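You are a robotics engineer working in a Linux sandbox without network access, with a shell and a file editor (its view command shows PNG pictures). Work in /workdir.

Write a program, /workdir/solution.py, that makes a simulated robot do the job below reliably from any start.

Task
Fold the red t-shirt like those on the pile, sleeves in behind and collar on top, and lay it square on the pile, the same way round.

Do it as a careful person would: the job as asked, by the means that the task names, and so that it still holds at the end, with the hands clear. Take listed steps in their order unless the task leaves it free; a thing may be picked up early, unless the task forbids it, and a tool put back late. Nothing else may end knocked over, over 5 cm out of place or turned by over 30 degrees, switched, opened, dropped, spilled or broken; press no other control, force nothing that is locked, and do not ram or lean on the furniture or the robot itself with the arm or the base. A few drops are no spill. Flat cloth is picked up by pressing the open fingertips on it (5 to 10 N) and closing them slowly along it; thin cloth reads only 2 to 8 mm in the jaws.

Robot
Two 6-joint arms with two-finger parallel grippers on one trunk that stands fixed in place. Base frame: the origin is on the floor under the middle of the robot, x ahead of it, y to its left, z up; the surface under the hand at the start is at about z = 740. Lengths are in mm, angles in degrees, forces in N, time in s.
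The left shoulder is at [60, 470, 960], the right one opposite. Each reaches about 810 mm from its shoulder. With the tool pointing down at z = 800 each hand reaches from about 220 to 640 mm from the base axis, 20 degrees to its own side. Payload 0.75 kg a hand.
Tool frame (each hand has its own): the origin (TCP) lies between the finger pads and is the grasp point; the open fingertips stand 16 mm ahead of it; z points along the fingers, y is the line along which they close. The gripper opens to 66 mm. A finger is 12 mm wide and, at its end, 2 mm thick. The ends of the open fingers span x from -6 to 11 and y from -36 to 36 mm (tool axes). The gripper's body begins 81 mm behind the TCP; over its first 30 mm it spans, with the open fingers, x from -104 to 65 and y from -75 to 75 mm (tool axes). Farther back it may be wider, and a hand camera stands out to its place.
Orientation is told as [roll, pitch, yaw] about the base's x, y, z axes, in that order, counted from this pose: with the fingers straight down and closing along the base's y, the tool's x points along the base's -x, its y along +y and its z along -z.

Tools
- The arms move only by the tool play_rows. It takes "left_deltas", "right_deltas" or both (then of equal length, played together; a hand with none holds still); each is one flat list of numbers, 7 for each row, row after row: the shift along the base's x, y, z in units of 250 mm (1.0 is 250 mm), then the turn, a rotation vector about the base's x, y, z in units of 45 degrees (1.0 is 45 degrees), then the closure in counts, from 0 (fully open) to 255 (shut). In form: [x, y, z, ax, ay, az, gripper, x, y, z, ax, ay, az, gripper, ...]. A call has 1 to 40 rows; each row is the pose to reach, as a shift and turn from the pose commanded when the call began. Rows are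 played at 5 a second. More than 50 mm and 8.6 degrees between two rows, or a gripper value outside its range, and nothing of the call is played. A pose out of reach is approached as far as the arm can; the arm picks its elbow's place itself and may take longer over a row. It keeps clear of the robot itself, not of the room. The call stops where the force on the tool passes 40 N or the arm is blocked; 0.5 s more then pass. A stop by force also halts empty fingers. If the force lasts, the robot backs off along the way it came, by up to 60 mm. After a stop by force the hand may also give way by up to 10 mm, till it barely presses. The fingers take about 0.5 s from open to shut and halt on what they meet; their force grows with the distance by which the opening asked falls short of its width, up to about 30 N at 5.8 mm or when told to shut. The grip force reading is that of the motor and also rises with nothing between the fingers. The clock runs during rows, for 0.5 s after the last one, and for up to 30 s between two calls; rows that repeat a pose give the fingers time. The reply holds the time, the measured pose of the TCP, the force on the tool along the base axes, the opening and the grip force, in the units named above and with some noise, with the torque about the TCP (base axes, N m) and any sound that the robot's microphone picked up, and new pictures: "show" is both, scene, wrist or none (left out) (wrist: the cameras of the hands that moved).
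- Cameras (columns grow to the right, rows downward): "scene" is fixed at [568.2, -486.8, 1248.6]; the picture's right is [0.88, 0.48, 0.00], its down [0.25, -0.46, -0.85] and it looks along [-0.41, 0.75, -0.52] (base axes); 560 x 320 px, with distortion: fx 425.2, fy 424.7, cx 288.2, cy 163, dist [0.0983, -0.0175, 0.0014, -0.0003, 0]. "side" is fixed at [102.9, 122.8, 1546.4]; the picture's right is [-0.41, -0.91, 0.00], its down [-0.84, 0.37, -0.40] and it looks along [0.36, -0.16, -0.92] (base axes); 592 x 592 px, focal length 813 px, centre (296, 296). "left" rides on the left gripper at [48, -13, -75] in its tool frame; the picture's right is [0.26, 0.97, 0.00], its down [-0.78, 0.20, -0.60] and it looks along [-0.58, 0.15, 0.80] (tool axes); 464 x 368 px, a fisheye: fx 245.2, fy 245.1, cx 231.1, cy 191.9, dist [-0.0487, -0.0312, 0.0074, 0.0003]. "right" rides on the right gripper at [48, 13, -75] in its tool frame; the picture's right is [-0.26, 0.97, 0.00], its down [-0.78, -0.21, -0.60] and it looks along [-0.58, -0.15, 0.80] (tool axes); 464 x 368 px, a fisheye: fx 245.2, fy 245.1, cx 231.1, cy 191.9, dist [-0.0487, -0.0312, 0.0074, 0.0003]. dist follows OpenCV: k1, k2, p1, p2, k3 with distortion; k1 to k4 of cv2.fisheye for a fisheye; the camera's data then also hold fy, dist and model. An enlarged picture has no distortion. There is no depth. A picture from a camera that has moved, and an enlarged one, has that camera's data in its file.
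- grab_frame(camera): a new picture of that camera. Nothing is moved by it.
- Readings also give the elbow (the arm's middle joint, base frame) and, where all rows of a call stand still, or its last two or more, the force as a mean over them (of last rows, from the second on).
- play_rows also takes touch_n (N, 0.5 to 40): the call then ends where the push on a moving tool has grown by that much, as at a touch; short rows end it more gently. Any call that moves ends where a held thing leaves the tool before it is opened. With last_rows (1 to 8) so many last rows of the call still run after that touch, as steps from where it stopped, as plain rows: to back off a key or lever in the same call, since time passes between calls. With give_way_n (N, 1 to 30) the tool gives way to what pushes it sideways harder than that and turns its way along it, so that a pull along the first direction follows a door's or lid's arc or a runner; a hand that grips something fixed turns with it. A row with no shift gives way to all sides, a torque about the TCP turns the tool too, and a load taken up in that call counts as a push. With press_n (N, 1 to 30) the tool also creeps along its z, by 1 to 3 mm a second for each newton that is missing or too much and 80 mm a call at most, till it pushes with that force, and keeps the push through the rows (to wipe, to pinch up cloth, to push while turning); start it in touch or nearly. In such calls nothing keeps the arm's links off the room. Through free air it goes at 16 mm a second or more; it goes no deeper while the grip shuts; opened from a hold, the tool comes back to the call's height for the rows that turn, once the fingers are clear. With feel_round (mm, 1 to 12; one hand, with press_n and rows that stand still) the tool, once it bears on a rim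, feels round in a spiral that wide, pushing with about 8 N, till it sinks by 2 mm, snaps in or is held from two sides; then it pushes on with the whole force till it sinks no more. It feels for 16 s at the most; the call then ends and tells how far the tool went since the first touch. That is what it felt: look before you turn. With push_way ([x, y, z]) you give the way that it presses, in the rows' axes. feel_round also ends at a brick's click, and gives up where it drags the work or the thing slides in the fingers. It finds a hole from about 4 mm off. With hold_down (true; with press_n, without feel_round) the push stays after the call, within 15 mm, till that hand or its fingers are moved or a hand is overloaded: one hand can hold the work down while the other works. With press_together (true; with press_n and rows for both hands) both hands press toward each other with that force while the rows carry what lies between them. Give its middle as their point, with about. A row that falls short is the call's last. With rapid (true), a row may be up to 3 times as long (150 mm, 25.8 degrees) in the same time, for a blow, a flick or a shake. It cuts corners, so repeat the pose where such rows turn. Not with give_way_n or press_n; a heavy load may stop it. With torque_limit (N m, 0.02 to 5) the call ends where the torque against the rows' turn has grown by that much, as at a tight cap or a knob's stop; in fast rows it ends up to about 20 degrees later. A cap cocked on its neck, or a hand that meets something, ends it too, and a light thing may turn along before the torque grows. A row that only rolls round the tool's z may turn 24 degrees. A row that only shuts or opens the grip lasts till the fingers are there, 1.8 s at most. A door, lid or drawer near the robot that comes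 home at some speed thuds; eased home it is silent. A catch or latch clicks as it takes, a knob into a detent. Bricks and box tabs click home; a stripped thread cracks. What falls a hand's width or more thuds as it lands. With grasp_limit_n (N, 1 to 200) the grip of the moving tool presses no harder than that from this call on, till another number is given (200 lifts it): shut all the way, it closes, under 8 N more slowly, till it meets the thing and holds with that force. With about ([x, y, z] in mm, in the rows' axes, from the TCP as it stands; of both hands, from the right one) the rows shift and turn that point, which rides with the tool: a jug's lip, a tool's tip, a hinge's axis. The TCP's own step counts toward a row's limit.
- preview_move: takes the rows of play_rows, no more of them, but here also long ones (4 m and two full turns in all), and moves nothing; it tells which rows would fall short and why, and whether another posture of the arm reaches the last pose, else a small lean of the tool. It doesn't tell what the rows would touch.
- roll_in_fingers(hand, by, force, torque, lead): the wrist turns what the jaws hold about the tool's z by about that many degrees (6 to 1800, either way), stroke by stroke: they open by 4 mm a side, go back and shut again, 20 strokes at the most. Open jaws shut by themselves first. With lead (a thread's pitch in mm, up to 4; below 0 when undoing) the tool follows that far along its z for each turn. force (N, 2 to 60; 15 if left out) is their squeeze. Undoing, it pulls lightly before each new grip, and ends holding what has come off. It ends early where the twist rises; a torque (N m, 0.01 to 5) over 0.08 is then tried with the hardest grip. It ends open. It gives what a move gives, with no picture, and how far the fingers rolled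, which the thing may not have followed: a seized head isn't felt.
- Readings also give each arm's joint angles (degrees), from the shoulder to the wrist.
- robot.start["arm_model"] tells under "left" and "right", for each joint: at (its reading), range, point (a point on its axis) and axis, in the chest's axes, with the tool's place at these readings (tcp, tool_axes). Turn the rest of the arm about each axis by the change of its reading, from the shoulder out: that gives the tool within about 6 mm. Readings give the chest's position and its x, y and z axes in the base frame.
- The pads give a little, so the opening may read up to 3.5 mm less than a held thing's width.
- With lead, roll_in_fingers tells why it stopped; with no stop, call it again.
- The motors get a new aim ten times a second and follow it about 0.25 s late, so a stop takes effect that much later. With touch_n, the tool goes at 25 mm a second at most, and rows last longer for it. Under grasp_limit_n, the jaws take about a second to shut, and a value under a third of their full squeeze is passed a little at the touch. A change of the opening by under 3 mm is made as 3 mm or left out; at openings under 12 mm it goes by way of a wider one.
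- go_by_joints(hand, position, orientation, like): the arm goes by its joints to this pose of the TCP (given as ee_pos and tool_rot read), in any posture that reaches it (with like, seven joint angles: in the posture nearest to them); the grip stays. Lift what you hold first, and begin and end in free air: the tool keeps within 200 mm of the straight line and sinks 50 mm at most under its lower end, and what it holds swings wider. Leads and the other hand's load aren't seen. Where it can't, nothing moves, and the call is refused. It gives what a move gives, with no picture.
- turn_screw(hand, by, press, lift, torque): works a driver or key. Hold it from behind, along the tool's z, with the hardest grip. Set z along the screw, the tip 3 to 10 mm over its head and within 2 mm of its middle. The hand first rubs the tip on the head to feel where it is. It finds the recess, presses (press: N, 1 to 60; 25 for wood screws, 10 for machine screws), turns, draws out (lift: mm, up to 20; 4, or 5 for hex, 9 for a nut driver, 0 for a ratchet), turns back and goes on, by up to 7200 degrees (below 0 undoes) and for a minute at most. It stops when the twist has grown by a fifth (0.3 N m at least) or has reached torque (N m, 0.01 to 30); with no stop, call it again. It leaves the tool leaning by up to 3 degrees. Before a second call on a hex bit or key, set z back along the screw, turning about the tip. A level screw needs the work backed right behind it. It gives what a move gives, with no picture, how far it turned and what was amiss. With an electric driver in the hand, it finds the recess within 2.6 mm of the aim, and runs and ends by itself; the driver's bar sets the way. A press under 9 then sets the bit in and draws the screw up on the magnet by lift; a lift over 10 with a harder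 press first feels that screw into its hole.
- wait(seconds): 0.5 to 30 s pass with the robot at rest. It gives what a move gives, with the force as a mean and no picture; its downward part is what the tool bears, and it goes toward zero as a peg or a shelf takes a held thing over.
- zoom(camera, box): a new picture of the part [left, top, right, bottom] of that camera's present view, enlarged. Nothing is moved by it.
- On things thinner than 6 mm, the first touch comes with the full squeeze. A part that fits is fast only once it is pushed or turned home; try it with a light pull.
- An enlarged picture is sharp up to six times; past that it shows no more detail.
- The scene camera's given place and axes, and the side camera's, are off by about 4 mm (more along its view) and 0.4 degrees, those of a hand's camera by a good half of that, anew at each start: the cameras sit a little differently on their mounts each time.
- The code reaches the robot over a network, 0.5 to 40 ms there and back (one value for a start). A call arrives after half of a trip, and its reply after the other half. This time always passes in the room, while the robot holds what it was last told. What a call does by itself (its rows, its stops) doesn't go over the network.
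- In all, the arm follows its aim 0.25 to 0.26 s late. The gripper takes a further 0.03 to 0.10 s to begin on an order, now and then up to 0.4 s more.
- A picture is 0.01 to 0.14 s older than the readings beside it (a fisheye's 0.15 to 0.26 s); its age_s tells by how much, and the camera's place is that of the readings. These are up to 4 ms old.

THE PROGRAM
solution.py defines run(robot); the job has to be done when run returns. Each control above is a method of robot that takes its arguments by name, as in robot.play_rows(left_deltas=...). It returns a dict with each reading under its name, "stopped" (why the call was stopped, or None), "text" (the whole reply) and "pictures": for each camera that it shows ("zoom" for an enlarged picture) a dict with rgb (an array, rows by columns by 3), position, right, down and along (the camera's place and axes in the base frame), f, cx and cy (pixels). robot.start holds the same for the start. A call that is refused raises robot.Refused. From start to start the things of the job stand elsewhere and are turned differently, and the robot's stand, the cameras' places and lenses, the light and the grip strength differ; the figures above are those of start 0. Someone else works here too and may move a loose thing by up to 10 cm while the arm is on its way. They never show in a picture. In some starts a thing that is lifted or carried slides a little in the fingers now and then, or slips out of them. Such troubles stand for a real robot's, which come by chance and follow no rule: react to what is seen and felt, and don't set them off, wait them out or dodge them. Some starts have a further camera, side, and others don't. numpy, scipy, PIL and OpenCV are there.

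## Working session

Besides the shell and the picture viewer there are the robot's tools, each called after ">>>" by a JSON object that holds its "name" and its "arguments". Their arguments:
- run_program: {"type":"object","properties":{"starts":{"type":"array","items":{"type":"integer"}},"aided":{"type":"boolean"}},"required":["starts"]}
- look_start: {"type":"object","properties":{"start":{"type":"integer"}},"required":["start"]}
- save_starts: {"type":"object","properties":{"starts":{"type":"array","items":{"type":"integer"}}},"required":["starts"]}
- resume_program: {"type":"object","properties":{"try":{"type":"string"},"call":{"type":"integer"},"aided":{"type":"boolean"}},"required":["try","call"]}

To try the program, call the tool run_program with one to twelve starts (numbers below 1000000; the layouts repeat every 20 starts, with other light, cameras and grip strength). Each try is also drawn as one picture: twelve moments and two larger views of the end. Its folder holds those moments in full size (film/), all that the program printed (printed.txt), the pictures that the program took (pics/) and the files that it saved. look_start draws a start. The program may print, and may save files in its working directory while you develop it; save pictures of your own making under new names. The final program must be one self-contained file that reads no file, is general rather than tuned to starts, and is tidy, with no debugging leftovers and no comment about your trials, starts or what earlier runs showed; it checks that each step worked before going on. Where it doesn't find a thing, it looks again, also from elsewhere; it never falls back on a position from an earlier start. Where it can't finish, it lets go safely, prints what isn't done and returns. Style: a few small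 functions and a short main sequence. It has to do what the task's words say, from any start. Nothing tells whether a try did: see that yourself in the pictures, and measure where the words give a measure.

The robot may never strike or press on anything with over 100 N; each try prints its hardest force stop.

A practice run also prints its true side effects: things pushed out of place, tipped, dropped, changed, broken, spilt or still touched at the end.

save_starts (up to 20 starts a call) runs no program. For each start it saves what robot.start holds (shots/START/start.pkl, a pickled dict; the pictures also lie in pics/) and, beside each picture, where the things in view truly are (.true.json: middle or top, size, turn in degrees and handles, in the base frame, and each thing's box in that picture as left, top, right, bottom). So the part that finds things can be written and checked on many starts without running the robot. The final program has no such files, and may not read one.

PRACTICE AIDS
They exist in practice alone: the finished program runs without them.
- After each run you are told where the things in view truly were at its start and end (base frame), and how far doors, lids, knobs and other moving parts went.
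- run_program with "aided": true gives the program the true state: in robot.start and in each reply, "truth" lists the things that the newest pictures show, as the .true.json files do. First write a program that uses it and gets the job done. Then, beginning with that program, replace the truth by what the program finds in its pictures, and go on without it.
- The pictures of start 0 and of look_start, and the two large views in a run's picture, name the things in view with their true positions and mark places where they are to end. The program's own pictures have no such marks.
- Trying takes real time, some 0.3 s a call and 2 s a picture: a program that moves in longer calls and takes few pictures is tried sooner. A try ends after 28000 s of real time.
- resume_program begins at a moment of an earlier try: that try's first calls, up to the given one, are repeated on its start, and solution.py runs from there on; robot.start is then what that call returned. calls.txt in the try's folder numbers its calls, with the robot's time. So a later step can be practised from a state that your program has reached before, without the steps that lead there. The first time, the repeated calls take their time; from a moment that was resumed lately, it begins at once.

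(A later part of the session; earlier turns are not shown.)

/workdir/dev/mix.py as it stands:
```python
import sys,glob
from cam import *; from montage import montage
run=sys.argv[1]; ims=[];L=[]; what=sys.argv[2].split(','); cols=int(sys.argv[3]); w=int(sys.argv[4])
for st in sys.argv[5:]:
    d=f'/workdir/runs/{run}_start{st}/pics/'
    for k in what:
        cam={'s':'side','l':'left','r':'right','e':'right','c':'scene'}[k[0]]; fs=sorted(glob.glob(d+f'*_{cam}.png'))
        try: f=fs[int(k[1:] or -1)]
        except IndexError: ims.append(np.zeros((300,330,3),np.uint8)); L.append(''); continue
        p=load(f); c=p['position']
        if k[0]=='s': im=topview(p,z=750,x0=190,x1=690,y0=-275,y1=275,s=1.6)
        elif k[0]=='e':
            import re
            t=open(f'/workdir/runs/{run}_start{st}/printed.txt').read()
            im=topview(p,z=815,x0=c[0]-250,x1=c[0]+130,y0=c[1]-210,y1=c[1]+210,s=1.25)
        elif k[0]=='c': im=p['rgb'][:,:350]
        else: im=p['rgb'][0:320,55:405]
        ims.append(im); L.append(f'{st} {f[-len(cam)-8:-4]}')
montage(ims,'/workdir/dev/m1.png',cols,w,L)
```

>>> {"name": "run_program", "arguments": {"starts": [22,18,14,30,32,37,29,31,23,24,27,28], "aided": true}}

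```text
start 22: the program ran to its end; ended at 175 s after 138 calls; force stops 0; side effects: none; picture: runs/020_start22/film.png
truly, at the start (base frame, mm): red t-shirt middle [421.0, 0.0, 742.0], its own corners (two of the hem, then the upper outer ends) [[189.0, -167.0, 742.0], [190.0, 166.0, 742.0], [536.0, 252.0, 743.0], [536.0, -253.0, 743.0]], the middle of its top edge [624.0, 0.0, 742.0], 100% lying open; folded red t-shirt middle [305.0, -353.0, 792.0], turned -89.0 degrees; folded red t-shirt middle [312.0, -346.0, 771.0], turned -88.0 degrees; folded red t-shirt middle [305.0, -354.0, 750.0], turned -90.0 degrees
truly, at the end (base frame, mm): red t-shirt middle [297.0, -359.0, 814.0], its own corners (two of the hem, then the upper outer ends) [[392.0, -320.0, 812.0], [390.0, -400.0, 810.0], [335.0, -344.0, 807.0], [323.0, -387.0, 812.0]], the middle of its top edge [406.0, -361.0, 804.0], 29% lying open; folded red t-shirt middle [292.0, -361.0, 792.0], turned -91.0 degrees; folded red t-shirt middle [312.0, -346.0, 771.0], turned -88.0 degrees; folded red t-shirt middle [305.0, -354.0, 750.0], turned -90.0 degrees
The shirt is folded and lies on the pile.

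start 18: the program ran to its end; ended at 160 s after 113 calls; force stops 0; side effects: none; picture: runs/020_start18/film.png
truly, at the start (base frame, mm): red t-shirt middle [421.0, 0.0, 742.0], its own corners (two of the hem, then the upper outer ends) [[189.0, -167.0, 742.0], [190.0, 166.0, 742.0], [536.0, 252.0, 743.0], [536.0, -253.0, 743.0]], the middle of its top edge [624.0, 0.0, 742.0], 100% lying open; folded red t-shirt middle [307.0, -377.0, 792.0], turned -89.0 degrees; folded red t-shirt middle [314.0, -371.0, 771.0], turned -88.0 degrees; folded red t-shirt middle [307.0, -379.0, 750.0], turned -91.0 degrees
truly, at the end (base frame, mm): red t-shirt middle [294.0, -379.0, 814.0], its own corners (two of the hem, then the upper outer ends) [[394.0, -327.0, 815.0], [390.0, -410.0, 812.0], [319.0, -363.0, 809.0], [274.0, -366.0, 814.0]], the middle of its top edge [401.0, -384.0, 809.0], 29% lying open; folded red t-shirt middle [305.0, -379.0, 792.0], turned -90.0 degrees; folded red t-shirt middle [314.0, -371.0, 771.0], turned -88.0 degrees; folded red t-shirt middle [307.0, -379.0, 750.0], turned -91.0 degrees
The shirt is folded and lies on the pile.

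start 14: the program ran to its end; ended at 171 s after 115 calls; force stops 0; side effects: none; picture: runs/020_start14/film.png
truly, at the start (base frame, mm): red t-shirt middle [421.0, 0.0, 742.0], its own corners (two of the hem, then the upper outer ends) [[189.0, -167.0, 742.0], [190.0, 166.0, 742.0], [536.0, 252.0, 743.0], [536.0, -253.0, 743.0]], the middle of its top edge [624.0, 0.0, 742.0], 100% lying open; folded red t-shirt middle [442.0, -400.0, 792.0], turned -114.0 degrees; folded red t-shirt middle [447.0, -396.0, 771.0], turned -113.0 degrees; folded red t-shirt middle [439.0, -397.0, 750.0], turned -115.0 degrees
truly, at the end (base frame, mm): red t-shirt middle [424.0, -406.0, 813.0], its own corners (two of the hem, then the upper outer ends) [[519.0, -416.0, 811.0], [494.0, -479.0, 812.0], [446.0, -383.0, 810.0], [436.0, -449.0, 814.0]], the middle of its top edge [519.0, -455.0, 804.0], 28% lying open; folded red t-shirt middle [439.0, -401.0, 792.0], turned -115.0 degrees; folded red t-shirt middle [447.0, -396.0, 771.0], turned -113.0 degrees; folded red t-shirt middle [439.0, -397.0, 750.0], turned -115.0 degrees
The shirt is folded and lies on the pile.

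start 30: the program ran to its end; ended at 166 s after 114 calls; force stops 0; side effects: none; picture: runs/020_start30/film.png
truly, at the start (base frame, mm): red t-shirt middle [421.0, 0.0, 742.0], its own corners (two of the hem, then the upper outer ends) [[190.0, -167.0, 742.0], [190.0, 166.0, 742.0], [536.0, 252.0, 743.0], [536.0, -252.0, 743.0]], the middle of its top edge [624.0, 0.0, 742.0], 100% lying open; folded red t-shirt middle [383.0, -409.0, 792.0], turned -120.0 degrees; folded red t-shirt middle [388.0, -403.0, 771.0], turned -118.0 degrees; folded red t-shirt middle [380.0, -406.0, 750.0], turned -121.0 degrees
truly, at the end (base frame, mm): red t-shirt middle [378.0, -416.0, 814.0], its own corners (two of the hem, then the upper outer ends) [[469.0, -423.0, 819.0], [447.0, -488.0, 814.0], [433.0, -446.0, 807.0], [402.0, -419.0, 814.0]], the middle of its top edge [466.0, -468.0, 806.0], 29% lying open; folded red t-shirt middle [371.0, -410.0, 792.0], turned -123.0 degrees; folded red t-shirt middle [388.0, -403.0, 771.0], turned -118.0 degrees; folded red t-shirt middle [380.0, -406.0, 750.0], turned -121.0 degrees
The shirt is folded and lies on the pile.

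start 32: the program ran to its end; ended at 191 s after 148 calls; force stops 2, the hardest at 40 N; side effects: none; picture: runs/020_start32/film.png
truly, at the start (base frame, mm): red t-shirt middle [421.0, 0.0, 742.0], its own corners (two of the hem, then the upper outer ends) [[189.0, -167.0, 742.0], [190.0, 166.0, 742.0], [536.0, 252.0, 743.0], [536.0, -253.0, 743.0]], the middle of its top edge [624.0, 0.0, 742.0], 100% lying open; folded red t-shirt middle [456.0, -419.0, 792.0], turned -113.0 degrees; folded red t-shirt middle [461.0, -415.0, 771.0], turned -112.0 degrees; folded red t-shirt middle [453.0, -417.0, 750.0], turned -115.0 degrees
truly, at the end (base frame, mm): red t-shirt middle [445.0, -426.0, 814.0], its own corners (two of the hem, then the upper outer ends) [[540.0, -417.0, 811.0], [492.0, -501.0, 814.0], [501.0, -435.0, 807.0], [442.0, -474.0, 821.0]], the middle of its top edge [543.0, -489.0, 798.0], 30% lying open; folded red t-shirt middle [444.0, -421.0, 792.0], turned -117.0 degrees; folded red t-shirt middle [461.0, -415.0, 771.0], turned -112.0 degrees; folded red t-shirt middle [453.0, -417.0, 750.0], turned -115.0 degrees
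fold_collar: an arm was stopped (stopped in row 2 (right hand): the force on the tool passed its limit at 40 N (the readings are from after the stop); the commanded pose is now the measured one); trying again
fold_collar: an arm was stopped (stopped in row 3 (right hand): the force on the tool passed its limit at 40 N (the readings are from after the stop); the commanded pose is now the measured one); trying again
The shirt is folded and lies on the pile.

start 37: the program ran to its end; ended at 161 s after 115 calls; force stops 0; side effects: none; picture: runs/020_start37/film.png
truly, at the start (base frame, mm): red t-shirt middle [421.0, 0.0, 742.0], its own corners (two of the hem, then the upper outer ends) [[189.0, -167.0, 742.0], [190.0, 166.0, 742.0], [536.0, 252.0, 743.0], [536.0, -253.0, 743.0]], the middle of its top edge [624.0, 0.0, 742.0], 100% lying open; folded red t-shirt middle [462.0, -462.0, 792.0], turned -107.0 degrees; folded red t-shirt middle [467.0, -461.0, 771.0], turned -106.0 degrees; folded red t-shirt middle [460.0, -464.0, 750.0], turned -109.0 degrees
truly, at the end (base frame, mm): red t-shirt middle [452.0, -466.0, 815.0], its own corners (two of the hem, then the upper outer ends) [[565.0, -473.0, 813.0], [534.0, -518.0, 811.0], [484.0, -460.0, 808.0], [440.0, -450.0, 811.0]], the middle of its top edge [545.0, -494.0, 811.0], 28% lying open; folded red t-shirt middle [454.0, -466.0, 792.0], turned -110.0 degrees; folded red t-shirt middle [467.0, -461.0, 771.0], turned -106.0 degrees; folded red t-shirt middle [460.0, -464.0, 750.0], turned -109.0 degrees
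The shirt is folded and lies on the pile.

start 29: the program ran to its end; ended at 153 s after 106 calls; force stops 0; side effects: none; picture: runs/020_start29/film.png
truly, at the start (base frame, mm): red t-shirt middle [421.0, 0.0, 742.0], its own corners (two of the hem, then the upper outer ends) [[189.0, -167.0, 742.0], [190.0, 166.0, 742.0], [536.0, 252.0, 743.0], [536.0, -253.0, 743.0]], the middle of its top edge [624.0, 0.0, 742.0], 100% lying open; folded red t-shirt middle [342.0, -442.0, 792.0], turned -74.0 degrees; folded red t-shirt middle [347.0, -434.0, 771.0], turned -73.0 degrees; folded red t-shirt middle [344.0, -439.0, 750.0], turned -76.0 degrees
truly, at the end (base frame, mm): red t-shirt middle [333.0, -445.0, 814.0], its own corners (two of the hem, then the upper outer ends) [[438.0, -384.0, 813.0], [448.0, -466.0, 813.0], [343.0, -426.0, 823.0], [300.0, -440.0, 819.0]], the middle of its top edge [428.0, -415.0, 810.0], 29% lying open; folded red t-shirt middle [341.0, -443.0, 792.0], turned -75.0 degrees; folded red t-shirt middle [347.0, -434.0, 771.0], turned -73.0 degrees; folded red t-shirt middle [344.0, -439.0, 750.0], turned -76.0 degrees
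The shirt is folded and lies on the pile.

start 31: the program ran to its end; ended at 156 s after 113 calls; force stops 0; side effects: none; picture: runs/020_start31/film.png
truly, at the start (base frame, mm): red t-shirt middle [421.0, 0.0, 742.0], its own corners (two of the hem, then the upper outer ends) [[189.0, -167.0, 742.0], [190.0, 166.0, 742.0], [536.0, 252.0, 743.0], [536.0, -253.0, 743.0]], the middle of its top edge [624.0, 0.0, 742.0], 100% lying open; folded red t-shirt middle [404.0, -440.0, 792.0], turned -63.0 degrees; folded red t-shirt middle [406.0, -437.0, 771.0], turned -62.0 degrees; folded red t-shirt middle [405.0, -446.0, 750.0], turned -64.0 degrees
truly, at the end (base frame, mm): red t-shirt middle [401.0, -440.0, 814.0], its own corners (two of the hem, then the upper outer ends) [[478.0, -358.0, 811.0], [503.0, -426.0, 820.0], [438.0, -427.0, 807.0], [423.0, -456.0, 821.0]], the middle of its top edge [496.0, -400.0, 809.0], 29% lying open; folded red t-shirt middle [396.0, -454.0, 792.0], turned -66.0 degrees; folded red t-shirt middle [406.0, -438.0, 771.0], turned -62.0 degrees; folded red t-shirt middle [405.0, -446.0, 750.0], turned -64.0 degrees
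The shirt is folded and lies on the pile.

start 23: the program ran to its end; ended at 172 s after 129 calls; force stops 0; side effects: none; picture: runs/020_start23/film.png
truly, at the start (base frame, mm): red t-shirt middle [421.0, 0.0, 742.0], its own corners (two of the hem, then the upper outer ends) [[189.0, -167.0, 742.0], [190.0, 166.0, 742.0], [536.0, 252.0, 743.0], [536.0, -253.0, 743.0]], the middle of its top edge [624.0, 0.0, 742.0], 100% lying open; folded red t-shirt middle [430.0, -405.0, 792.0], turned -87.0 degrees
truly, at the end (base frame, mm): red t-shirt middle [409.0, -391.0, 814.0], its own corners (two of the hem, then the upper outer ends) [[504.0, -313.0, 813.0], [513.0, -431.0, 816.0], [427.0, -362.0, 807.0], [394.0, -371.0, 807.0]], the middle of its top edge [522.0, -408.0, 812.0], 29% lying open; folded red t-shirt middle [427.0, -408.0, 792.0], turned -87.0 degrees; folded red t-shirt middle [437.0, -397.0, 771.0], turned -85.0 degrees; folded red t-shirt middle [432.0, -405.0, 750.0], turned -88.0 degrees
The shirt is folded and lies on the pile.

start 24: the program ran to its end; ended at 162 s after 112 calls; force stops 0; side effects: none; picture: runs/020_start24/film.png
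truly, at the start (base frame, mm): red t-shirt middle [421.0, 0.0, 742.0], its own corners (two of the hem, then the upper outer ends) [[189.0, -167.0, 742.0], [190.0, 166.0, 742.0], [536.0, 252.0, 743.0], [536.0, -253.0, 743.0]], the middle of its top edge [624.0, 0.0, 742.0], 100% lying open; folded red t-shirt middle [390.0, -422.0, 792.0], turned -117.0 degrees; folded red t-shirt middle [395.0, -416.0, 771.0], turned -116.0 degrees; folded red t-shirt middle [387.0, -419.0, 750.0], turned -119.0 degrees
truly, at the end (base frame, mm): red t-shirt middle [380.0, -426.0, 814.0], its own corners (two of the hem, then the upper outer ends) [[492.0, -452.0, 813.0], [455.0, -504.0, 814.0], [421.0, -433.0, 807.0], [369.0, -399.0, 811.0]], the middle of its top edge [471.0, -473.0, 810.0], 29% lying open; folded red t-shirt middle [380.0, -423.0, 792.0], turned -121.0 degrees; folded red t-shirt middle [394.0, -416.0, 771.0], turned -116.0 degrees; folded red t-shirt middle [387.0, -419.0, 750.0], turned -119.0 degrees
The shirt is folded and lies on the pile.

start 27: the program ran to its end; ended at 161 s after 114 calls; force stops 0; side effects: none; picture: runs/020_start27/film.png
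truly, at the start (base frame, mm): red t-shirt middle [421.0, 0.0, 742.0], its own corners (two of the hem, then the upper outer ends) [[189.0, -167.0, 742.0], [190.0, 166.0, 742.0], [536.0, 252.0, 743.0], [536.0, -253.0, 743.0]], the middle of its top edge [624.0, 0.0, 742.0], 100% lying open; folded red t-shirt middle [404.0, -438.0, 792.0], turned -108.0 degrees; folded red t-shirt middle [409.0, -438.0, 771.0], turned -106.0 degrees; folded red t-shirt middle [402.0, -440.0, 750.0], turned -109.0 degrees
truly, at the end (base frame, mm): red t-shirt middle [391.0, -439.0, 815.0], its own corners (two of the hem, then the upper outer ends) [[501.0, -438.0, 812.0], [478.0, -514.0, 813.0], [418.0, -447.0, 808.0], [407.0, -449.0, 813.0]], the middle of its top edge [486.0, -475.0, 809.0], 28% lying open; folded red t-shirt middle [394.0, -441.0, 792.0], turned -110.0 degrees; folded red t-shirt middle [409.0, -438.0, 771.0], turned -107.0 degrees; folded red t-shirt middle [402.0, -440.0, 750.0], turned -109.0 degrees
The shirt is folded and lies on the pile.

start 28: the program ran to its end; ended at 172 s after 122 calls; force stops 0; side effects: none; picture: runs/020_start28/film.png
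truly, at the start (base frame, mm): red t-shirt middle [421.0, 0.0, 742.0], its own corners (two of the hem, then the upper outer ends) [[189.0, -167.0, 742.0], [190.0, 166.0, 742.0], [536.0, 252.0, 743.0], [536.0, -253.0, 743.0]], the middle of its top edge [624.0, 0.0, 742.0], 100% lying open; folded red t-shirt middle [355.0, -356.0, 792.0], turned -98.0 degrees; folded red t-shirt middle [361.0, -358.0, 771.0], turned -97.0 degrees; folded red t-shirt middle [354.0, -365.0, 750.0], turned -100.0 degrees
truly, at the end (base frame, mm): red t-shirt middle [348.0, -363.0, 814.0], its own corners (two of the hem, then the upper outer ends) [[433.0, -331.0, 810.0], [420.0, -434.0, 812.0], [402.0, -368.0, 807.0], [381.0, -397.0, 817.0]], the middle of its top edge [458.0, -373.0, 799.0], 31% lying open; folded red t-shirt middle [338.0, -363.0, 792.0], turned -104.0 degrees; folded red t-shirt middle [360.0, -359.0, 771.0], turned -97.0 degrees; folded red t-shirt middle [354.0, -365.0, 750.0], turned -100.0 degrees
The shirt is folded and lies on the pile.
```

```bash
cd /workdir/dev; python3 ck.py 020 22 18 14 30 32 37 29 31 23 24 27 28; grep -h "^drift" ../runs/020_start*/log.txt; python3 mix.py 020 r-2 4 400 22 18 14 30 32 37 29 31 23 24 27 28
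```

```text
 22 est [-10 -12]  -3.8 size [ 239  199    4] 0.6 | true [ 2 -4] ang   -2   -1 RR[-111  -90] FR[  88 -107] FL[ 91  93] RL[-104   89] h 38 | top [-13  -9] -2
   nudge 21 [56.5 46.8] [ 3.4 14.3]
 22 est [-10 -11]  -5.2 size [ 240  205    1] 0.67 | true [ 2 -4] ang   -2   -1 RR[-111  -90] FR[  88 -107] FL[ 91  93] RL[-104   89] h 38 | top [-13  -9] -2
   nudge 23 [56.5  0. ] [ 6.1 14.3]
 22 est [-5 -7]  -3.9 size [ 227  201    3] 0.64 | true [ 2 -4] ang   -2   -1 RR[-111  -90] FR[  88 -107] FL[ 91  93] RL[-104   89] h 38 | top [-13  -9] -2
   nudge 14 [56.5 46.8] [-2.   9.4]
 22 est [-12  -6]  -3.7 size [242 205  -2] 0.58 | true [ 2 -4] ang   -2   -1 RR[-111  -90] FR[  88 -107] FL[ 91  93] RL[-104   89] h 38 | top [-13  -8] -2
 18 est [-13  -6]   0.4 size [ 232  209    1] 0.64 | true [-2 -4] ang   -0   -1 RR[-111  -95] FR[  82 -110] FL[  88  101] RL[-111   88] h 40 | top [-2 -2] -1
   nudge 10 [56.5 35.1] [8.8 3.5]
 18 est [-13  -5]   0.6 size [ 231  210    0] 0.62 | true [-2 -4] ang   -0   -1 RR[-111  -95] FR[  82 -110] FL[  88  101] RL[-111   88] h 40 | top [-2 -2] -1
   nudge 11 [56.5 23.4] [8.9 2.4]
 18 est [-12  -6]   0.4 size [ 231  209    1] 0.64 | true [-2 -4] ang   -0   -1 RR[-111  -95] FR[  82 -110] FL[  88  101] RL[-111   88] h 40 | top [-2 -2] -1
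   nudge 10 [56.5 35.1] [8.6 3.6]
 18 est [-12  -6]   0.6 size [ 231  210    0] 0.64 | true [-2 -4] ang   -0   -1 RR[-111  -95] FR[  82 -110] FL[  88  101] RL[-111   88] h 40 | top [-2 -2] -1
 14 est [-1 -9]  -0.5 size [ 215  205    1] 1.0 | true [ -2 -10] ang   -0   -1 RR[-112 -102] FR[  84 -105] FL[ 87  83] RL[-110   81] h 37 | top [-2 -2] -1
   nudge 8 [-16.   58.5] [-3.4  6.6]
 14 est [-1 -8]  -0.7 size [ 214  204    2] 1.0 | true [ -2 -10] ang   -0   -1 RR[-112 -102] FR[  84 -105] FL[ 87  83] RL[-110   81] h 37 | top [-2 -2] -1
   nudge 8 [-28.1  58.5] [-3.9  5.8]
 14 est [-1 -9]  -0.8 size [ 213  204    2] 1.0 | true [ -2 -10] ang   -0   -1 RR[-112 -102] FR[  84 -105] FL[ 87  83] RL[-110   81] h 37 | top [-2 -2] -1
   nudge 9 [-16.   58.5] [-3.5  6.7]
 14 est [ -1 -10]  -0.7 size [ 212  203    3] 1.0 | true [ -2 -10] ang   -0   -1 RR[-112 -102] FR[  84 -105] FL[ 87  83] RL[-110   81] h 37 | top [-2 -2] -1
 30 est [  5 -17]  -2.0 size [215 217  -6] 0.98 | true [ 6 -7] ang    2    3 RR[-97 -98] FR[  97 -101] FL[ 90  94] RL[-110   75] h 35 | top [-10  -7] -3
   nudge 22 [-28.1  58.5] [-11.4  14.3]
 30 est [  0 -14]  -1.6 size [214 221  -8] 0.98 | true [ 6 -7] ang    2    3 RR[-97 -98] FR[  97 -101] FL[ 90  94] RL[-110   75] h 35 | top [-10  -7] -3
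   nudge 16 [-4.  58.5] [-5.6 12.1]
 30 est [ -1 -13]  -1.2 size [213 224 -10] 0.98 | true [ 6 -7] ang    2    3 RR[-97 -98] FR[  97 -101] FL[ 90  94] RL[-110   75] h 35 | top [-10  -7] -3
   nudge 13 [-4.  58.5] [-4.1 10.4]
 30 est [ 0 -9]  -0.4 size [216 222  -8] 1.0 | true [ 6 -7] ang    2    3 RR[-97 -98] FR[  97 -101] FL[ 90  94] RL[-110   75] h 35 | top [-10  -7] -3
 32 est [ -2 -14]  -4.4 size [222 216  -4] 0.89 | true [  9 -11] ang   -8   -7 RR[-116  -81] FR[  91 -111] FL[ 114   60] RL[-98  88] h 36 | top [-10  -7] -4
   nudge 21 [20.2 58.5] [-6.6 13.4]
 32 est [ -3 -15]  -4.4 size [224 215  -3] 0.89 | true [  9 -11] ang   -8   -7 RR[-116  -81] FR[  91 -111] FL[ 114   60] RL[-98  88] h 36 | top [-10  -7] -4
   nudge 22 [32.3 58.5] [-5.4 15.2]
 32 est [ -3 -14]  -4.2 size [225 215  -3] 0.89 | true [  9 -11] ang   -8   -7 RR[-116  -81] FR[  91 -111] FL[ 114   60] RL[-98  88] h 36 | top [-10  -7] -4
   nudge 21 [20.2 58.5] [-5.7 13.5]
 32 est [ -3 -13]  -4.2 size [226 214  -3] 0.89 | true [  9 -11] ang   -8   -7 RR[-116  -81] FR[  91 -111] FL[ 114   60] RL[-98  88] h 36 | top [-10  -7] -4
 37 est [  2 -15]  -5.0 size [216 215  -5] 0.89 | true [ 8 -9] ang   -1   -1 RR[-104  -94] FR[ 94 -97] FL[ 105   77] RL[-108   79] h 37 | top [-6 -6] -3
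   nudge 25 [ 8.1 58.5] [-11.1  13.6]
 37 est [ -1 -11]  -1.8 size [215 219  -6] 0.87 | true [ 8 -9] ang   -1   -1 RR[-104  -94] FR[ 94 -97] FL[ 105   77] RL[-108   79] h 37 | top [-6 -6] -3
   nudge 13 [-4.  58.5] [-4.7  8.4]
 37 est [-1 -9]  -0.2 size [216 222  -7] 0.78 | true [ 8 -9] ang   -1   -1 RR[-104  -94] FR[ 94 -97] FL[ 105   77] RL[-108   79] h 37 | top [-6 -6] -3
   nudge 8 [-28.1  58.5] [-3.5  7. ]
 37 est [-2 -8]  -0.4 size [216 221  -4] 0.8 | true [ 8 -9] ang   -1   -1 RR[-104  -94] FR[ 94 -97] FL[ 105   77] RL[-108   79] h 37 | top [-6 -6] -3
 29 est [-5 -4]   2.9 size [213 222  -6] 0.8 | true [12 -4] ang   -4   -6 RR[-109  -85] FR[  91 -109] FL[ 117   86] RL[-96  91] h 39 | top [-1 -1] -1
   nudge 9 [44.4 58.5] [ 4.2 -0.5]
 29 est [-6 -3]   2.6 size [213 220  -6] 0.78 | true [12 -4] ang   -4   -6 RR[-109  -85] FR[  91 -109] FL[ 117   86] RL[-96  91] h 39 | top [-1 -1] -1
   nudge 8 [56.5 46.8] [ 4.2 -1.7]
 29 est [-5 -2]   2.5 size [212 220  -6] 0.8 | true [12 -4] ang   -4   -6 RR[-109  -85] FR[  91 -109] FL[ 117   86] RL[-96  91] h 39 | top [-1 -1] -1
 31 est [ 3 -7]  -4.6 size [ 226  200    8] 0.91 | true [10 -0] ang   -2   -3 RR[-101  -89] FR[  89 -100] FL[ 107   93] RL[-98  95] h 32 | top [-13  -9] -4
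   nudge 19 [-64.4  58.5] [-12.    0.2]
 31 est [ 1 -4]  -3.1 size [ 224  201    7] 0.93 | true [10 -0] ang   -2   -3 RR[-101  -89] FR[  89 -100] FL[ 107   93] RL[-98  95] h 32 | top [-13  -9] -3
   nudge 12 [-64.4  58.5] [-8.2 -1.4]
 31 est [-1 -2]  -2.4 size [ 222  203    6] 0.95 | true [10 -0] ang   -2   -3 RR[-101  -89] FR[  89 -100] FL[ 107   93] RL[-98  95] h 32 | top [-13  -9] -3
   nudge 8 [-76.5  46.8] [-4.8 -3.1]
 31 est [-1 -1]  -2.5 size [ 222  203    6] 0.96 | true [10 -0] ang   -2   -3 RR[-101  -89] FR[  89 -100] FL[ 107   93] RL[-98  95] h 32 | top [-13  -9] -3
 23 est [-10  16]   4.4 size [ 221  213    1] 0.84 | true [-6 13] ang    4    4 RR[-108  -84] FR[ 86 -86] FL[  70  127] RL[-116   97] h 44 | top [-3 -3] 0
   nudge 28 [ 44.4 -58.5] [  1.8 -21.1]
 23 est [-7 11]   2.2 size [ 221  212    1] 0.87 | true [-6 13] ang    4    4 RR[-108  -84] FR[ 86 -86] FL[  70  127] RL[-116   97] h 44 | top [-3 -3] 0
   nudge 18 [ 32.3 -58.5] [  0.8 -14.1]
 23 est [-7 10]   1.6 size [ 221  212    1] 0.85 | true [-6 13] ang    4    4 RR[-108  -84] FR[ 86 -86] FL[  70  127] RL[-116   97] h 44 | top [-3 -3] 0
   nudge 16 [ 32.3 -58.5] [  1.1 -13.2]
 23 est [-8 10]   1.3 size [ 221  213    0] 0.85 | true [-6 13] ang    4    4 RR[-108  -84] FR[ 86 -86] FL[  70  127] RL[-116   97] h 44 | top [-3 -3] 0
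 24 est [  3 -14]  -1.9 size [217 215  -5] 1.0 | true [  8 -10] ang   -3   -5 RR[-108  -91] FR[  88 -110] FL[ 109   79] RL[-100   80] h 36 | top [-8 -5] -4
   nudge 18 [-28.1  58.5] [-9.3 10.9]
 24 est [  1 -11]  -0.3 size [216 217  -6] 1.0 | true [  8 -10] ang   -3   -5 RR[-108  -91] FR[  88 -110] FL[ 109   79] RL[-100   80] h 36 | top [-8 -5] -4
   nudge 11 [-28.1  58.5] [-4.8  8.8]
 24 est [ 0 -8]  -0.3 size [215 215  -6] 0.98 | true [  8 -10] ang   -3   -5 RR[-108  -91] FR[  88 -110] FL[ 109   79] RL[-100   80] h 36 | top [-8 -5] -4
 27 est [  1 -11]  -4.2 size [ 217  206    4] 0.98 | true [ 4 -2] ang   -4   -4 RR[-114  -81] FR[  90 -104] FL[ 99  88] RL[-101   90] h 36 | top [-9 -6] -2
   nudge 20 [ 8.1 58.5] [-9.3 10. ]
 27 est [-3 -6]  -3.7 size [ 212  210    4] 1.0 | true [ 4 -2] ang   -4   -4 RR[-114  -81] FR[  90 -104] FL[ 99  88] RL[-101   90] h 36 | top [-9 -6] -2
   nudge 13 [44.4 58.5] [-4.8  7.2]
 27 est [-4 -5]  -2.9 size [ 212  213    2] 0.96 | true [ 4 -2] ang   -4   -4 RR[-114  -81] FR[  90 -104] FL[ 99  88] RL[-101   90] h 36 | top [-9 -6] -2
   nudge 9 [44.4 58.5] [-2.9  5.1]
 27 est [-4 -3]  -1.7 size [ 212  212    2] 0.98 | true [ 4 -2] ang   -4   -4 RR[-114  -81] FR[  90 -104] FL[ 99  88] RL[-101   90] h 36 | top [-9 -6] -2
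 28 est [ -2 -19]  -5.9 size [ 223  212    2] 0.87 | true [ 3 -6] ang   -4   -3 RR[-112  -88] FR[  87 -121] FL[ 96  96] RL[-101   91] h 36 | top [-16 -10] -6
   nudge 29 [20.2 58.5] [-7.4 19.2]
 28 est [ -4 -15]  -5.4 size [222 222  -2] 0.89 | true [ 3 -6] ang   -4   -3 RR[-112  -88] FR[  87 -121] FL[ 96  96] RL[-101   91] h 36 | top [-16 -10] -6
   nudge 24 [44.4 58.5] [-5.  16.9]
 28 est [ -4 -12]  -4.3 size [221 228  -6] 0.95 | true [ 3 -6] ang   -4   -3 RR[-112  -88] FR[  87 -121] FL[ 96  96] RL[-101   91] h 36 | top [-16 -10] -6
   nudge 19 [32.3 58.5] [-4.6 12.4]
 28 est [ -2 -11]  -4.0 size [220 230  -7] 0.91 | true [ 3 -6] ang   -4   -3 RR[-112  -88] FR[  87 -121] FL[ 96  96] RL[-101   91] h 36 | top [-16  -9] -6
drift [array([-18. ,  -2.9]), array([-12.6,  -6.4])]
drift [array([-16.1,   3.9]), array([-7.5,  1. ])]
drift [array([-22.9,  -0.8]), None]
drift [array([-15.8,  13.9]), array([-12.8, -18.3])]
drift [array([-6.1,  2.3]), array([-10.3,  -1.7])]
drift [array([-21.2,  -0.6]), array([-20.2, -18.6])]
drift [array([-21.1,   9.2]), array([-12.9, -15.2])]
drift [array([-13.5,  -0.4]), array([-22.3,  15. ])]
drift [array([-7.1, -1.7]), array([-8.5, -1.5])]
drift [array([-4.8,  2. ]), array([-26. ,  -0.7])]
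drift [array([-2. ,  8.4]), array([0.8, 0. ])]
drift [array([-9.7,  3.1]), array([-10.9,  11.2])]
```

View /workdir/dev/m1.png

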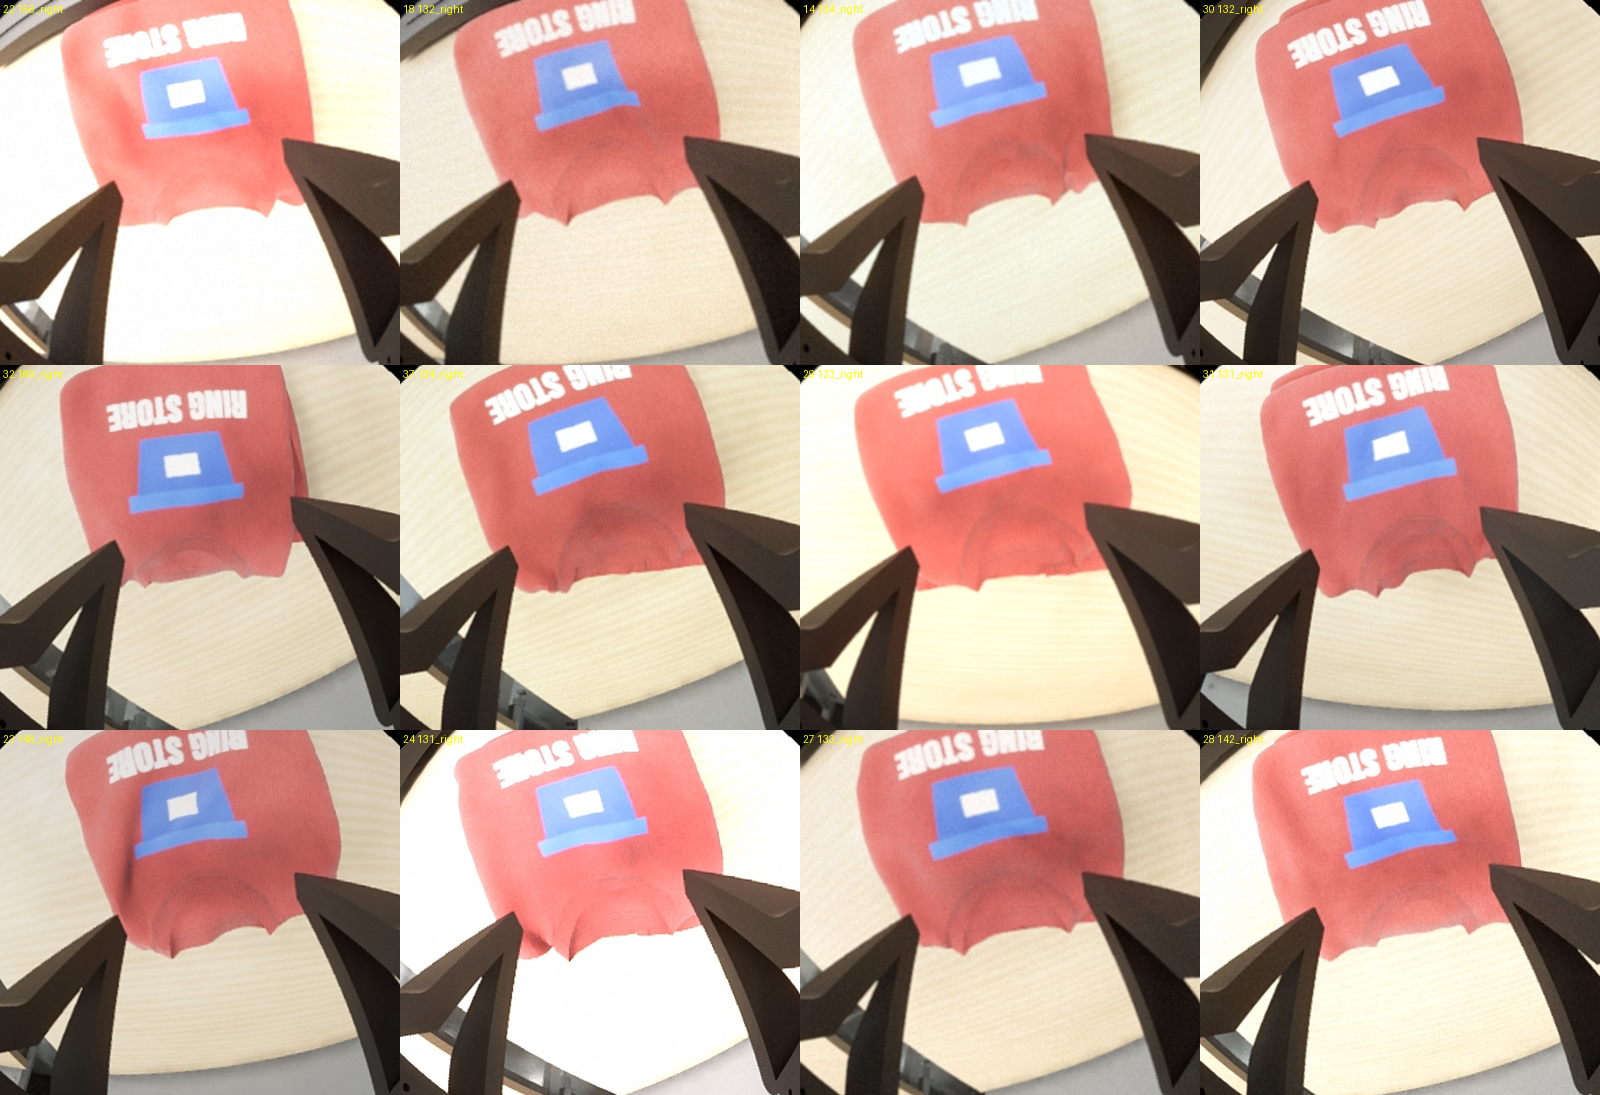

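```bash
cd /workdir/dev; cat off.py pk.py; python3 off.py $(for s in 22 18 14 30 32 37 29 31 23 24 27 28; do echo 020_start$s; done); for s in 22 18 14 30 32 37 29 31 23 24 27 28; do echo "== $s"; grep "^survey\|^drift" ../runs/020_start$s/log.txt | tail -4 | cut -c1-170; done
```

```text
import sys,re,ast,glob,numpy as np
np.set_printoptions(precision=0,suppress=True,linewidth=250)
for d in sys.argv[1:]:
    L=open(f'/workdir/runs/{d}/log.txt').read().split('\n')
    S=[i for i,l in enumerate(L) if l.startswith('survey') and "'left'" in l and "'right'" in l]
    K=[i for i,l in enumerate(L) if l.startswith('survey') and re.match(r'survey \[[^\]]*\] None',l)]
    if not S or not K: continue
    s=S[-1]; k=K[0]
    T=lambda i: ast.literal_eval(L[i+1][9:])
    a,b=T(s),T(k)
    pose=np.array(re.match(r'survey \[([^\]]*)\]',L[s])[1].split(),float)
    sd=[np.array(x.split(','),float) for x in re.findall(r'array\(\[([^\]]*)\]',L[s])]
    c=np.array(a['corners']); hem=c[c[:,0]<400]; hem=hem[np.argsort(hem[:,1])]; top=c[c[:,0]>400]; top=top[np.argsort(top[:,1])]
    oc0=np.array(a['own_corners'])[:2]; oc1=np.array(b['own_corners'])[:2]
    c1=np.array(b['corners']); cr=c1[c1[:,0]>330]; cr=cr[np.argsort(cr[:,1])]
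    hem_mid=hem.mean(0)+ (oc1-oc0).mean(0)
    land=[np.array(re.search(r'aim=\[([^\]]*)\]',l)[1].split(),float)[:2]+np.array(re.search(r'lag=\[([^\]]*)\]',l)[1].split(),float)[:2] for l in L[s:k] if l.strip().startswith('fold:')][-2:]
    sh=[np.array(re.search(r'shift \[([^\]]*)\]',l)[1].split(),float) for l in L[s:k] if l.startswith('pinch')][-2:]
    est_hem=pose[1]+(sd[1][0]-sd[0][0])/2
    print(f"{d[:3]} {d[9:]:>3} ang {pose[2]:5.1f} R{sd[0]} L{sd[1]} hem est {est_hem:4.0f} true {hem.mean(0)[1]:4.0f} moved {(oc1-oc0).mean(0)[:2]} | neck0 {a['neck'][1]:4.0f} topmid {top.mean(0)[1]:4.0f} | land {np.mean(land,0)} w {land[0][1]-land[1][1]:.0f} shifts {sh[0]}{sh[1]} | neck1 {np.array(b['neck'][:2])} OFF {b['neck'][1]-hem_mid[1]:4.0f} dx {b['neck'][0]-hem_mid[0]:4.0f} neck-land {b['neck'][1]-np.mean(land,0)[1]:4.0f} crease {cr.mean(0)[:2]}")
import sys,glob,re
from cam import *; from montage import montage
# packet views: last two side pics before the tow
run=sys.argv[1]; ims=[];L=[]
for st in sys.argv[2:]:
    d=f'/workdir/runs/{run}_start{st}/'; log=open(d+'log.txt').read()
    sv=re.findall(r'^survey \[\s*([-\d.]+)\s+([-\d.]+)\s+([-\d.]+)\s*\] (None|\{)(.*)$',log,re.M)
    allf=sorted(glob.glob(d+"pics/*.png")); fs=[f for i,f in enumerate(allf) if f.endswith("side.png") and allf[i-1].endswith("scene.png")][1:]
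    pk=[(f,s) for f,s in zip(fs,sv) if s[3]=='None']
    a=[p for p in pk if float(p[1][2])>150][-1:]; b=[p for p in pk if 60<float(p[1][2])<115][-1:]
    for q in (a,b):
        if not q: ims.append(np.zeros((300,300,3),np.uint8)); L.append(''); continue
        f,s=q[0]; x,y=float(s[0]),float(s[1])
        ims.append(topview(load(f),z=755,x0=x-140,x1=x+140,y0=y-140,y1=y+140,s=1.5)); L.append(f'{st} {s[4][:22]}')
montage(ims,'/workdir/dev/m1.png',6,300,L)
020  22 ang   2.5 R[99. 85.] L[93. 86.] hem est  -27 true  -34 moved [34. -1.] | neck0  -20 topmid  -18 | land [264. -23.] w 137 shifts [  3. -10.][-4.  1.] | neck1 [215. -35.] OFF    0 dx  -16 neck-land  -12 crease [423. -26.]
020  18 ang   1.0 R[96. 88.] L[88. 94.] hem est  -23 true  -24 moved [46. 12.] | neck0  -12 topmid   -8 | land [268. -15.] w 150 shifts [ 8. -2.][4. 2.] | neck1 [228.  -9.] OFF    4 dx  -16 neck-land    6 crease [436. -10.]
020  14 ang   8.5 R[90. 80.] L[96. 86.] hem est  -51 true  -54 moved [40.  2.] | neck0    5 topmid    8 | land [263. -41.] w 137 shifts [-0. -8.][ 5. -8.] | neck1 [214. -59.] OFF   -8 dx  -16 neck-land  -18 crease [418. -24.]
020  30 ang   3.3 R[85. 92.] L[88. 84.] hem est  -30 true  -29 moved [52. -3.] | neck0   -7 topmid  -14 | land [267. -27.] w 136 shifts [ 4. -9.][1. 6.] | neck1 [227. -23.] OFF    9 dx  -16 neck-land    4 crease [435. -16.]
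020  32 ang   2.3 R[105.  66.] L[79. 92.] hem est  -32 true  -30 moved [53. -2.] | neck0   14 topmid   18 | land [270. -18.] w 121 shifts [12.  8.][ 0. 10.] | neck1 [217. -25.] OFF    6 dx  -39 neck-land   -7 crease [436. -22.]
020  37 ang  -0.3 R[93. 86.] L[85. 90.] hem est  -22 true  -18 moved [48.  2.] | neck0  -12 topmid  -14 | land [268. -13.] w 142 shifts [7. 3.][-5. 10.] | neck1 [230.  -7.] OFF   10 dx  -10 neck-land    6 crease [435. -14.]
020  29 ang   2.0 R[76. 89.] L[ 89. 101.] hem est  -30 true  -34 moved [34. 26.] | neck0  -34 topmid  -29 | land [269. -19.] w 156 shifts [  7. -12.][-4.  0.] | neck1 [239. -22.] OFF  -14 dx   13 neck-land   -3 crease [433. -12.]
020  31 ang   6.3 R[91. 88.] L[93. 80.] hem est  -41 true  -40 moved [41.  5.] | neck0    2 topmid    2 | land [265. -30.] w 136 shifts [ 0. -4.][-1.  3.] | neck1 [218. -35.] OFF   -0 dx  -14 neck-land   -5 crease [422. -16.]
020  23 ang   5.1 R[94. 84.] L[83. 82.] hem est  -40 true  -43 moved [42.  8.] | neck0    3 topmid   -0 | land [266. -32.] w 135 shifts [12. -2.][-3. -6.] | neck1 [250. -11.] OFF   24 dx    9 neck-land   21 crease [430. -19.]
020  24 ang   3.2 R[91. 85.] L[88. 88.] hem est  -33 true  -34 moved [45.  2.] | neck0   -8 topmid   -8 | land [266. -26.] w 140 shifts [ 6. -5.][2. 2.] | neck1 [229. -26.] OFF    6 dx  -10 neck-land    0 crease [434. -16.]
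020  27 ang   6.8 R[80. 96.] L[88. 77.] hem est  -38 true  -41 moved [40. -5.] | neck0    0 topmid   -2 | land [265. -38.] w 137 shifts [  2. -10.][7. 1.] | neck1 [231. -37.] OFF    9 dx   -4 neck-land    1 crease [432. -21.]
020  28 ang   8.0 R[86. 94.] L[86. 86.] hem est  -48 true  -43 moved [40.  0.] | neck0    9 topmid    8 | land [268. -37.] w 137 shifts [5. 4.][-0.  4.] | neck1 [206. -50.] OFF   -7 dx  -34 neck-land  -13 crease [422. -22.]
== 22
drift [array([-22.9,  -0.8]), None]
survey [324.5 -22.4 182.9] None [219.3 199.4  12.7] seen 1.0
survey [468.6 -40.2  86.5] None [220.2 203.8   6.1] seen 0.69
survey [463.6 -33.   89.5] None [219.7 190.1  15.4] seen 1.0
== 18
survey [195.1 -18.7   1. ] {'right': array([96.1, 88.2]), 'left': array([88.4, 93.5])} None seen 0.99
drift [array([-16.1,   3.9]), array([-7.5,  1. ])]
survey [333.6 -10.5 180.5] None [219.3 197.1  10.6] seen 1.0
survey [473.6 -34.4  91.2] None [217.  203.5  11.5] seen 1.0
== 14
survey [194.6 -53.9   8.5] {'right': array([90. , 80.3]), 'left': array([96.3, 86.5])} None seen 0.94
drift [array([-18. ,  -2.9]), array([-12.6,  -6.4])]
survey [321.7 -29.9 187.5] None [212.2 193.8  12.1] seen 1.0
survey [457.6 -28.   92.9] None [217.9 193.1  12.9] seen 1.0
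== 30
survey [187.9 -31.8   3.3] {'right': array([84.8, 91.9]), 'left': array([88.4, 83.7])} None seen 0.98
drift [array([-7.1, -1.7]), array([-8.5, -1.5])]
survey [330.3 -18.2 182.4] None [215.6 205.3   4.1] seen 0.98
survey [472.  -43.4  93.4] None [218.7 205.4   5.7] seen 0.98
== 32
drift [array([-2. ,  8.4]), array([0.8, 0. ])]
survey [327.  -28.7 182.6] None [230.3 199.5   4.9] seen 0.93
survey [473.8 -31.7  86.7] None [227.3 221.9  -7.2] seen 0.76
survey [466.9 -27.3  88.9] None [226.9 208.6  -2.1] seen 0.95
== 37
survey [191.5 -17.8  -0.3] {'right': array([93.3, 85.8]), 'left': array([85.4, 90.3])} None seen 0.91
drift [array([-9.7,  3.1]), array([-10.9,  11.2])]
survey [336.4 -14.8 178.4] None [218.9 191.9   8. ] seen 1.0
survey [478.  -34.3  93. ] None [218.6 195.3   7.3] seen 1.0
== 29
survey [191.3 -36.2   2. ] {'right': array([76.3, 89.3]), 'left': array([ 89.3, 101.3])} None seen 0.93
drift [array([-13.5,  -0.4]), array([-22.3,  15. ])]
survey [328.5 -10.3 180.7] None [215.1 211.6   1.2] seen 1.0
survey [456.9 -32.3  96.5] None [217.6 214.   -0.6] seen 0.96
== 31
survey [197.8 -42.2   6.3] {'right': array([91.1, 88.5]), 'left': array([92.8, 80.1])} None seen 0.98
drift [array([-4.8,  2. ]), array([-26. ,  -0.7])]
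survey [319.7 -26.6 185.3] None [216.7 193.6  13. ] seen 0.98
survey [465.8 -42.8  94.1] None [217.4 194.2   9.9] seen 1.0
== 23
drift [array([-15.8,  13.9]), array([-12.8, -18.3])]
survey [334.9 -22.6 182.8] None [213.2 200.4  10.3] seen 0.98
survey [466.9 -34.3  90.7] None [211.1 208.4   2.5] seen 0.75
survey [459.2 -32.   92.1] None [215.2 195.2   7.8] seen 0.98
== 24
survey [191.3 -32.    3.2] {'right': array([91. , 84.8]), 'left': array([88.3, 88.3])} None seen 0.92
drift [array([-6.1,  2.3]), array([-10.3,  -1.7])]
survey [330.3 -20.7 183.4] None [218.3 191.9   5.4] seen 1.0
survey [468.5 -36.9  92.8] None [214.7 194.7   9.6] seen 1.0
== 27
survey [194.3 -41.9   6.8] {'right': array([80.5, 95.9]), 'left': array([87.7, 77. ])} None seen 0.99
drift [array([-21.2,  -0.6]), array([-20.2, -18.6])]
survey [329.8 -27.  185.5] None [211.8 194.3   7.4] seen 1.0
survey [464.4 -31.1  93.4] None [215.3 187.7  13.2] seen 1.0
== 28
survey [204.8 -47.8   8. ] {'right': array([85.8, 94.4]), 'left': array([85.9, 85.7])} None seen 0.95
drift [array([-21.1,   9.2]), array([-12.9, -15.2])]
survey [312.8 -32.5 187.5] None [229.6 195.1  11.7] seen 0.98
survey [464.  -33.7  94.3] None [229.1 196.2  12.9] seen 1.0
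```

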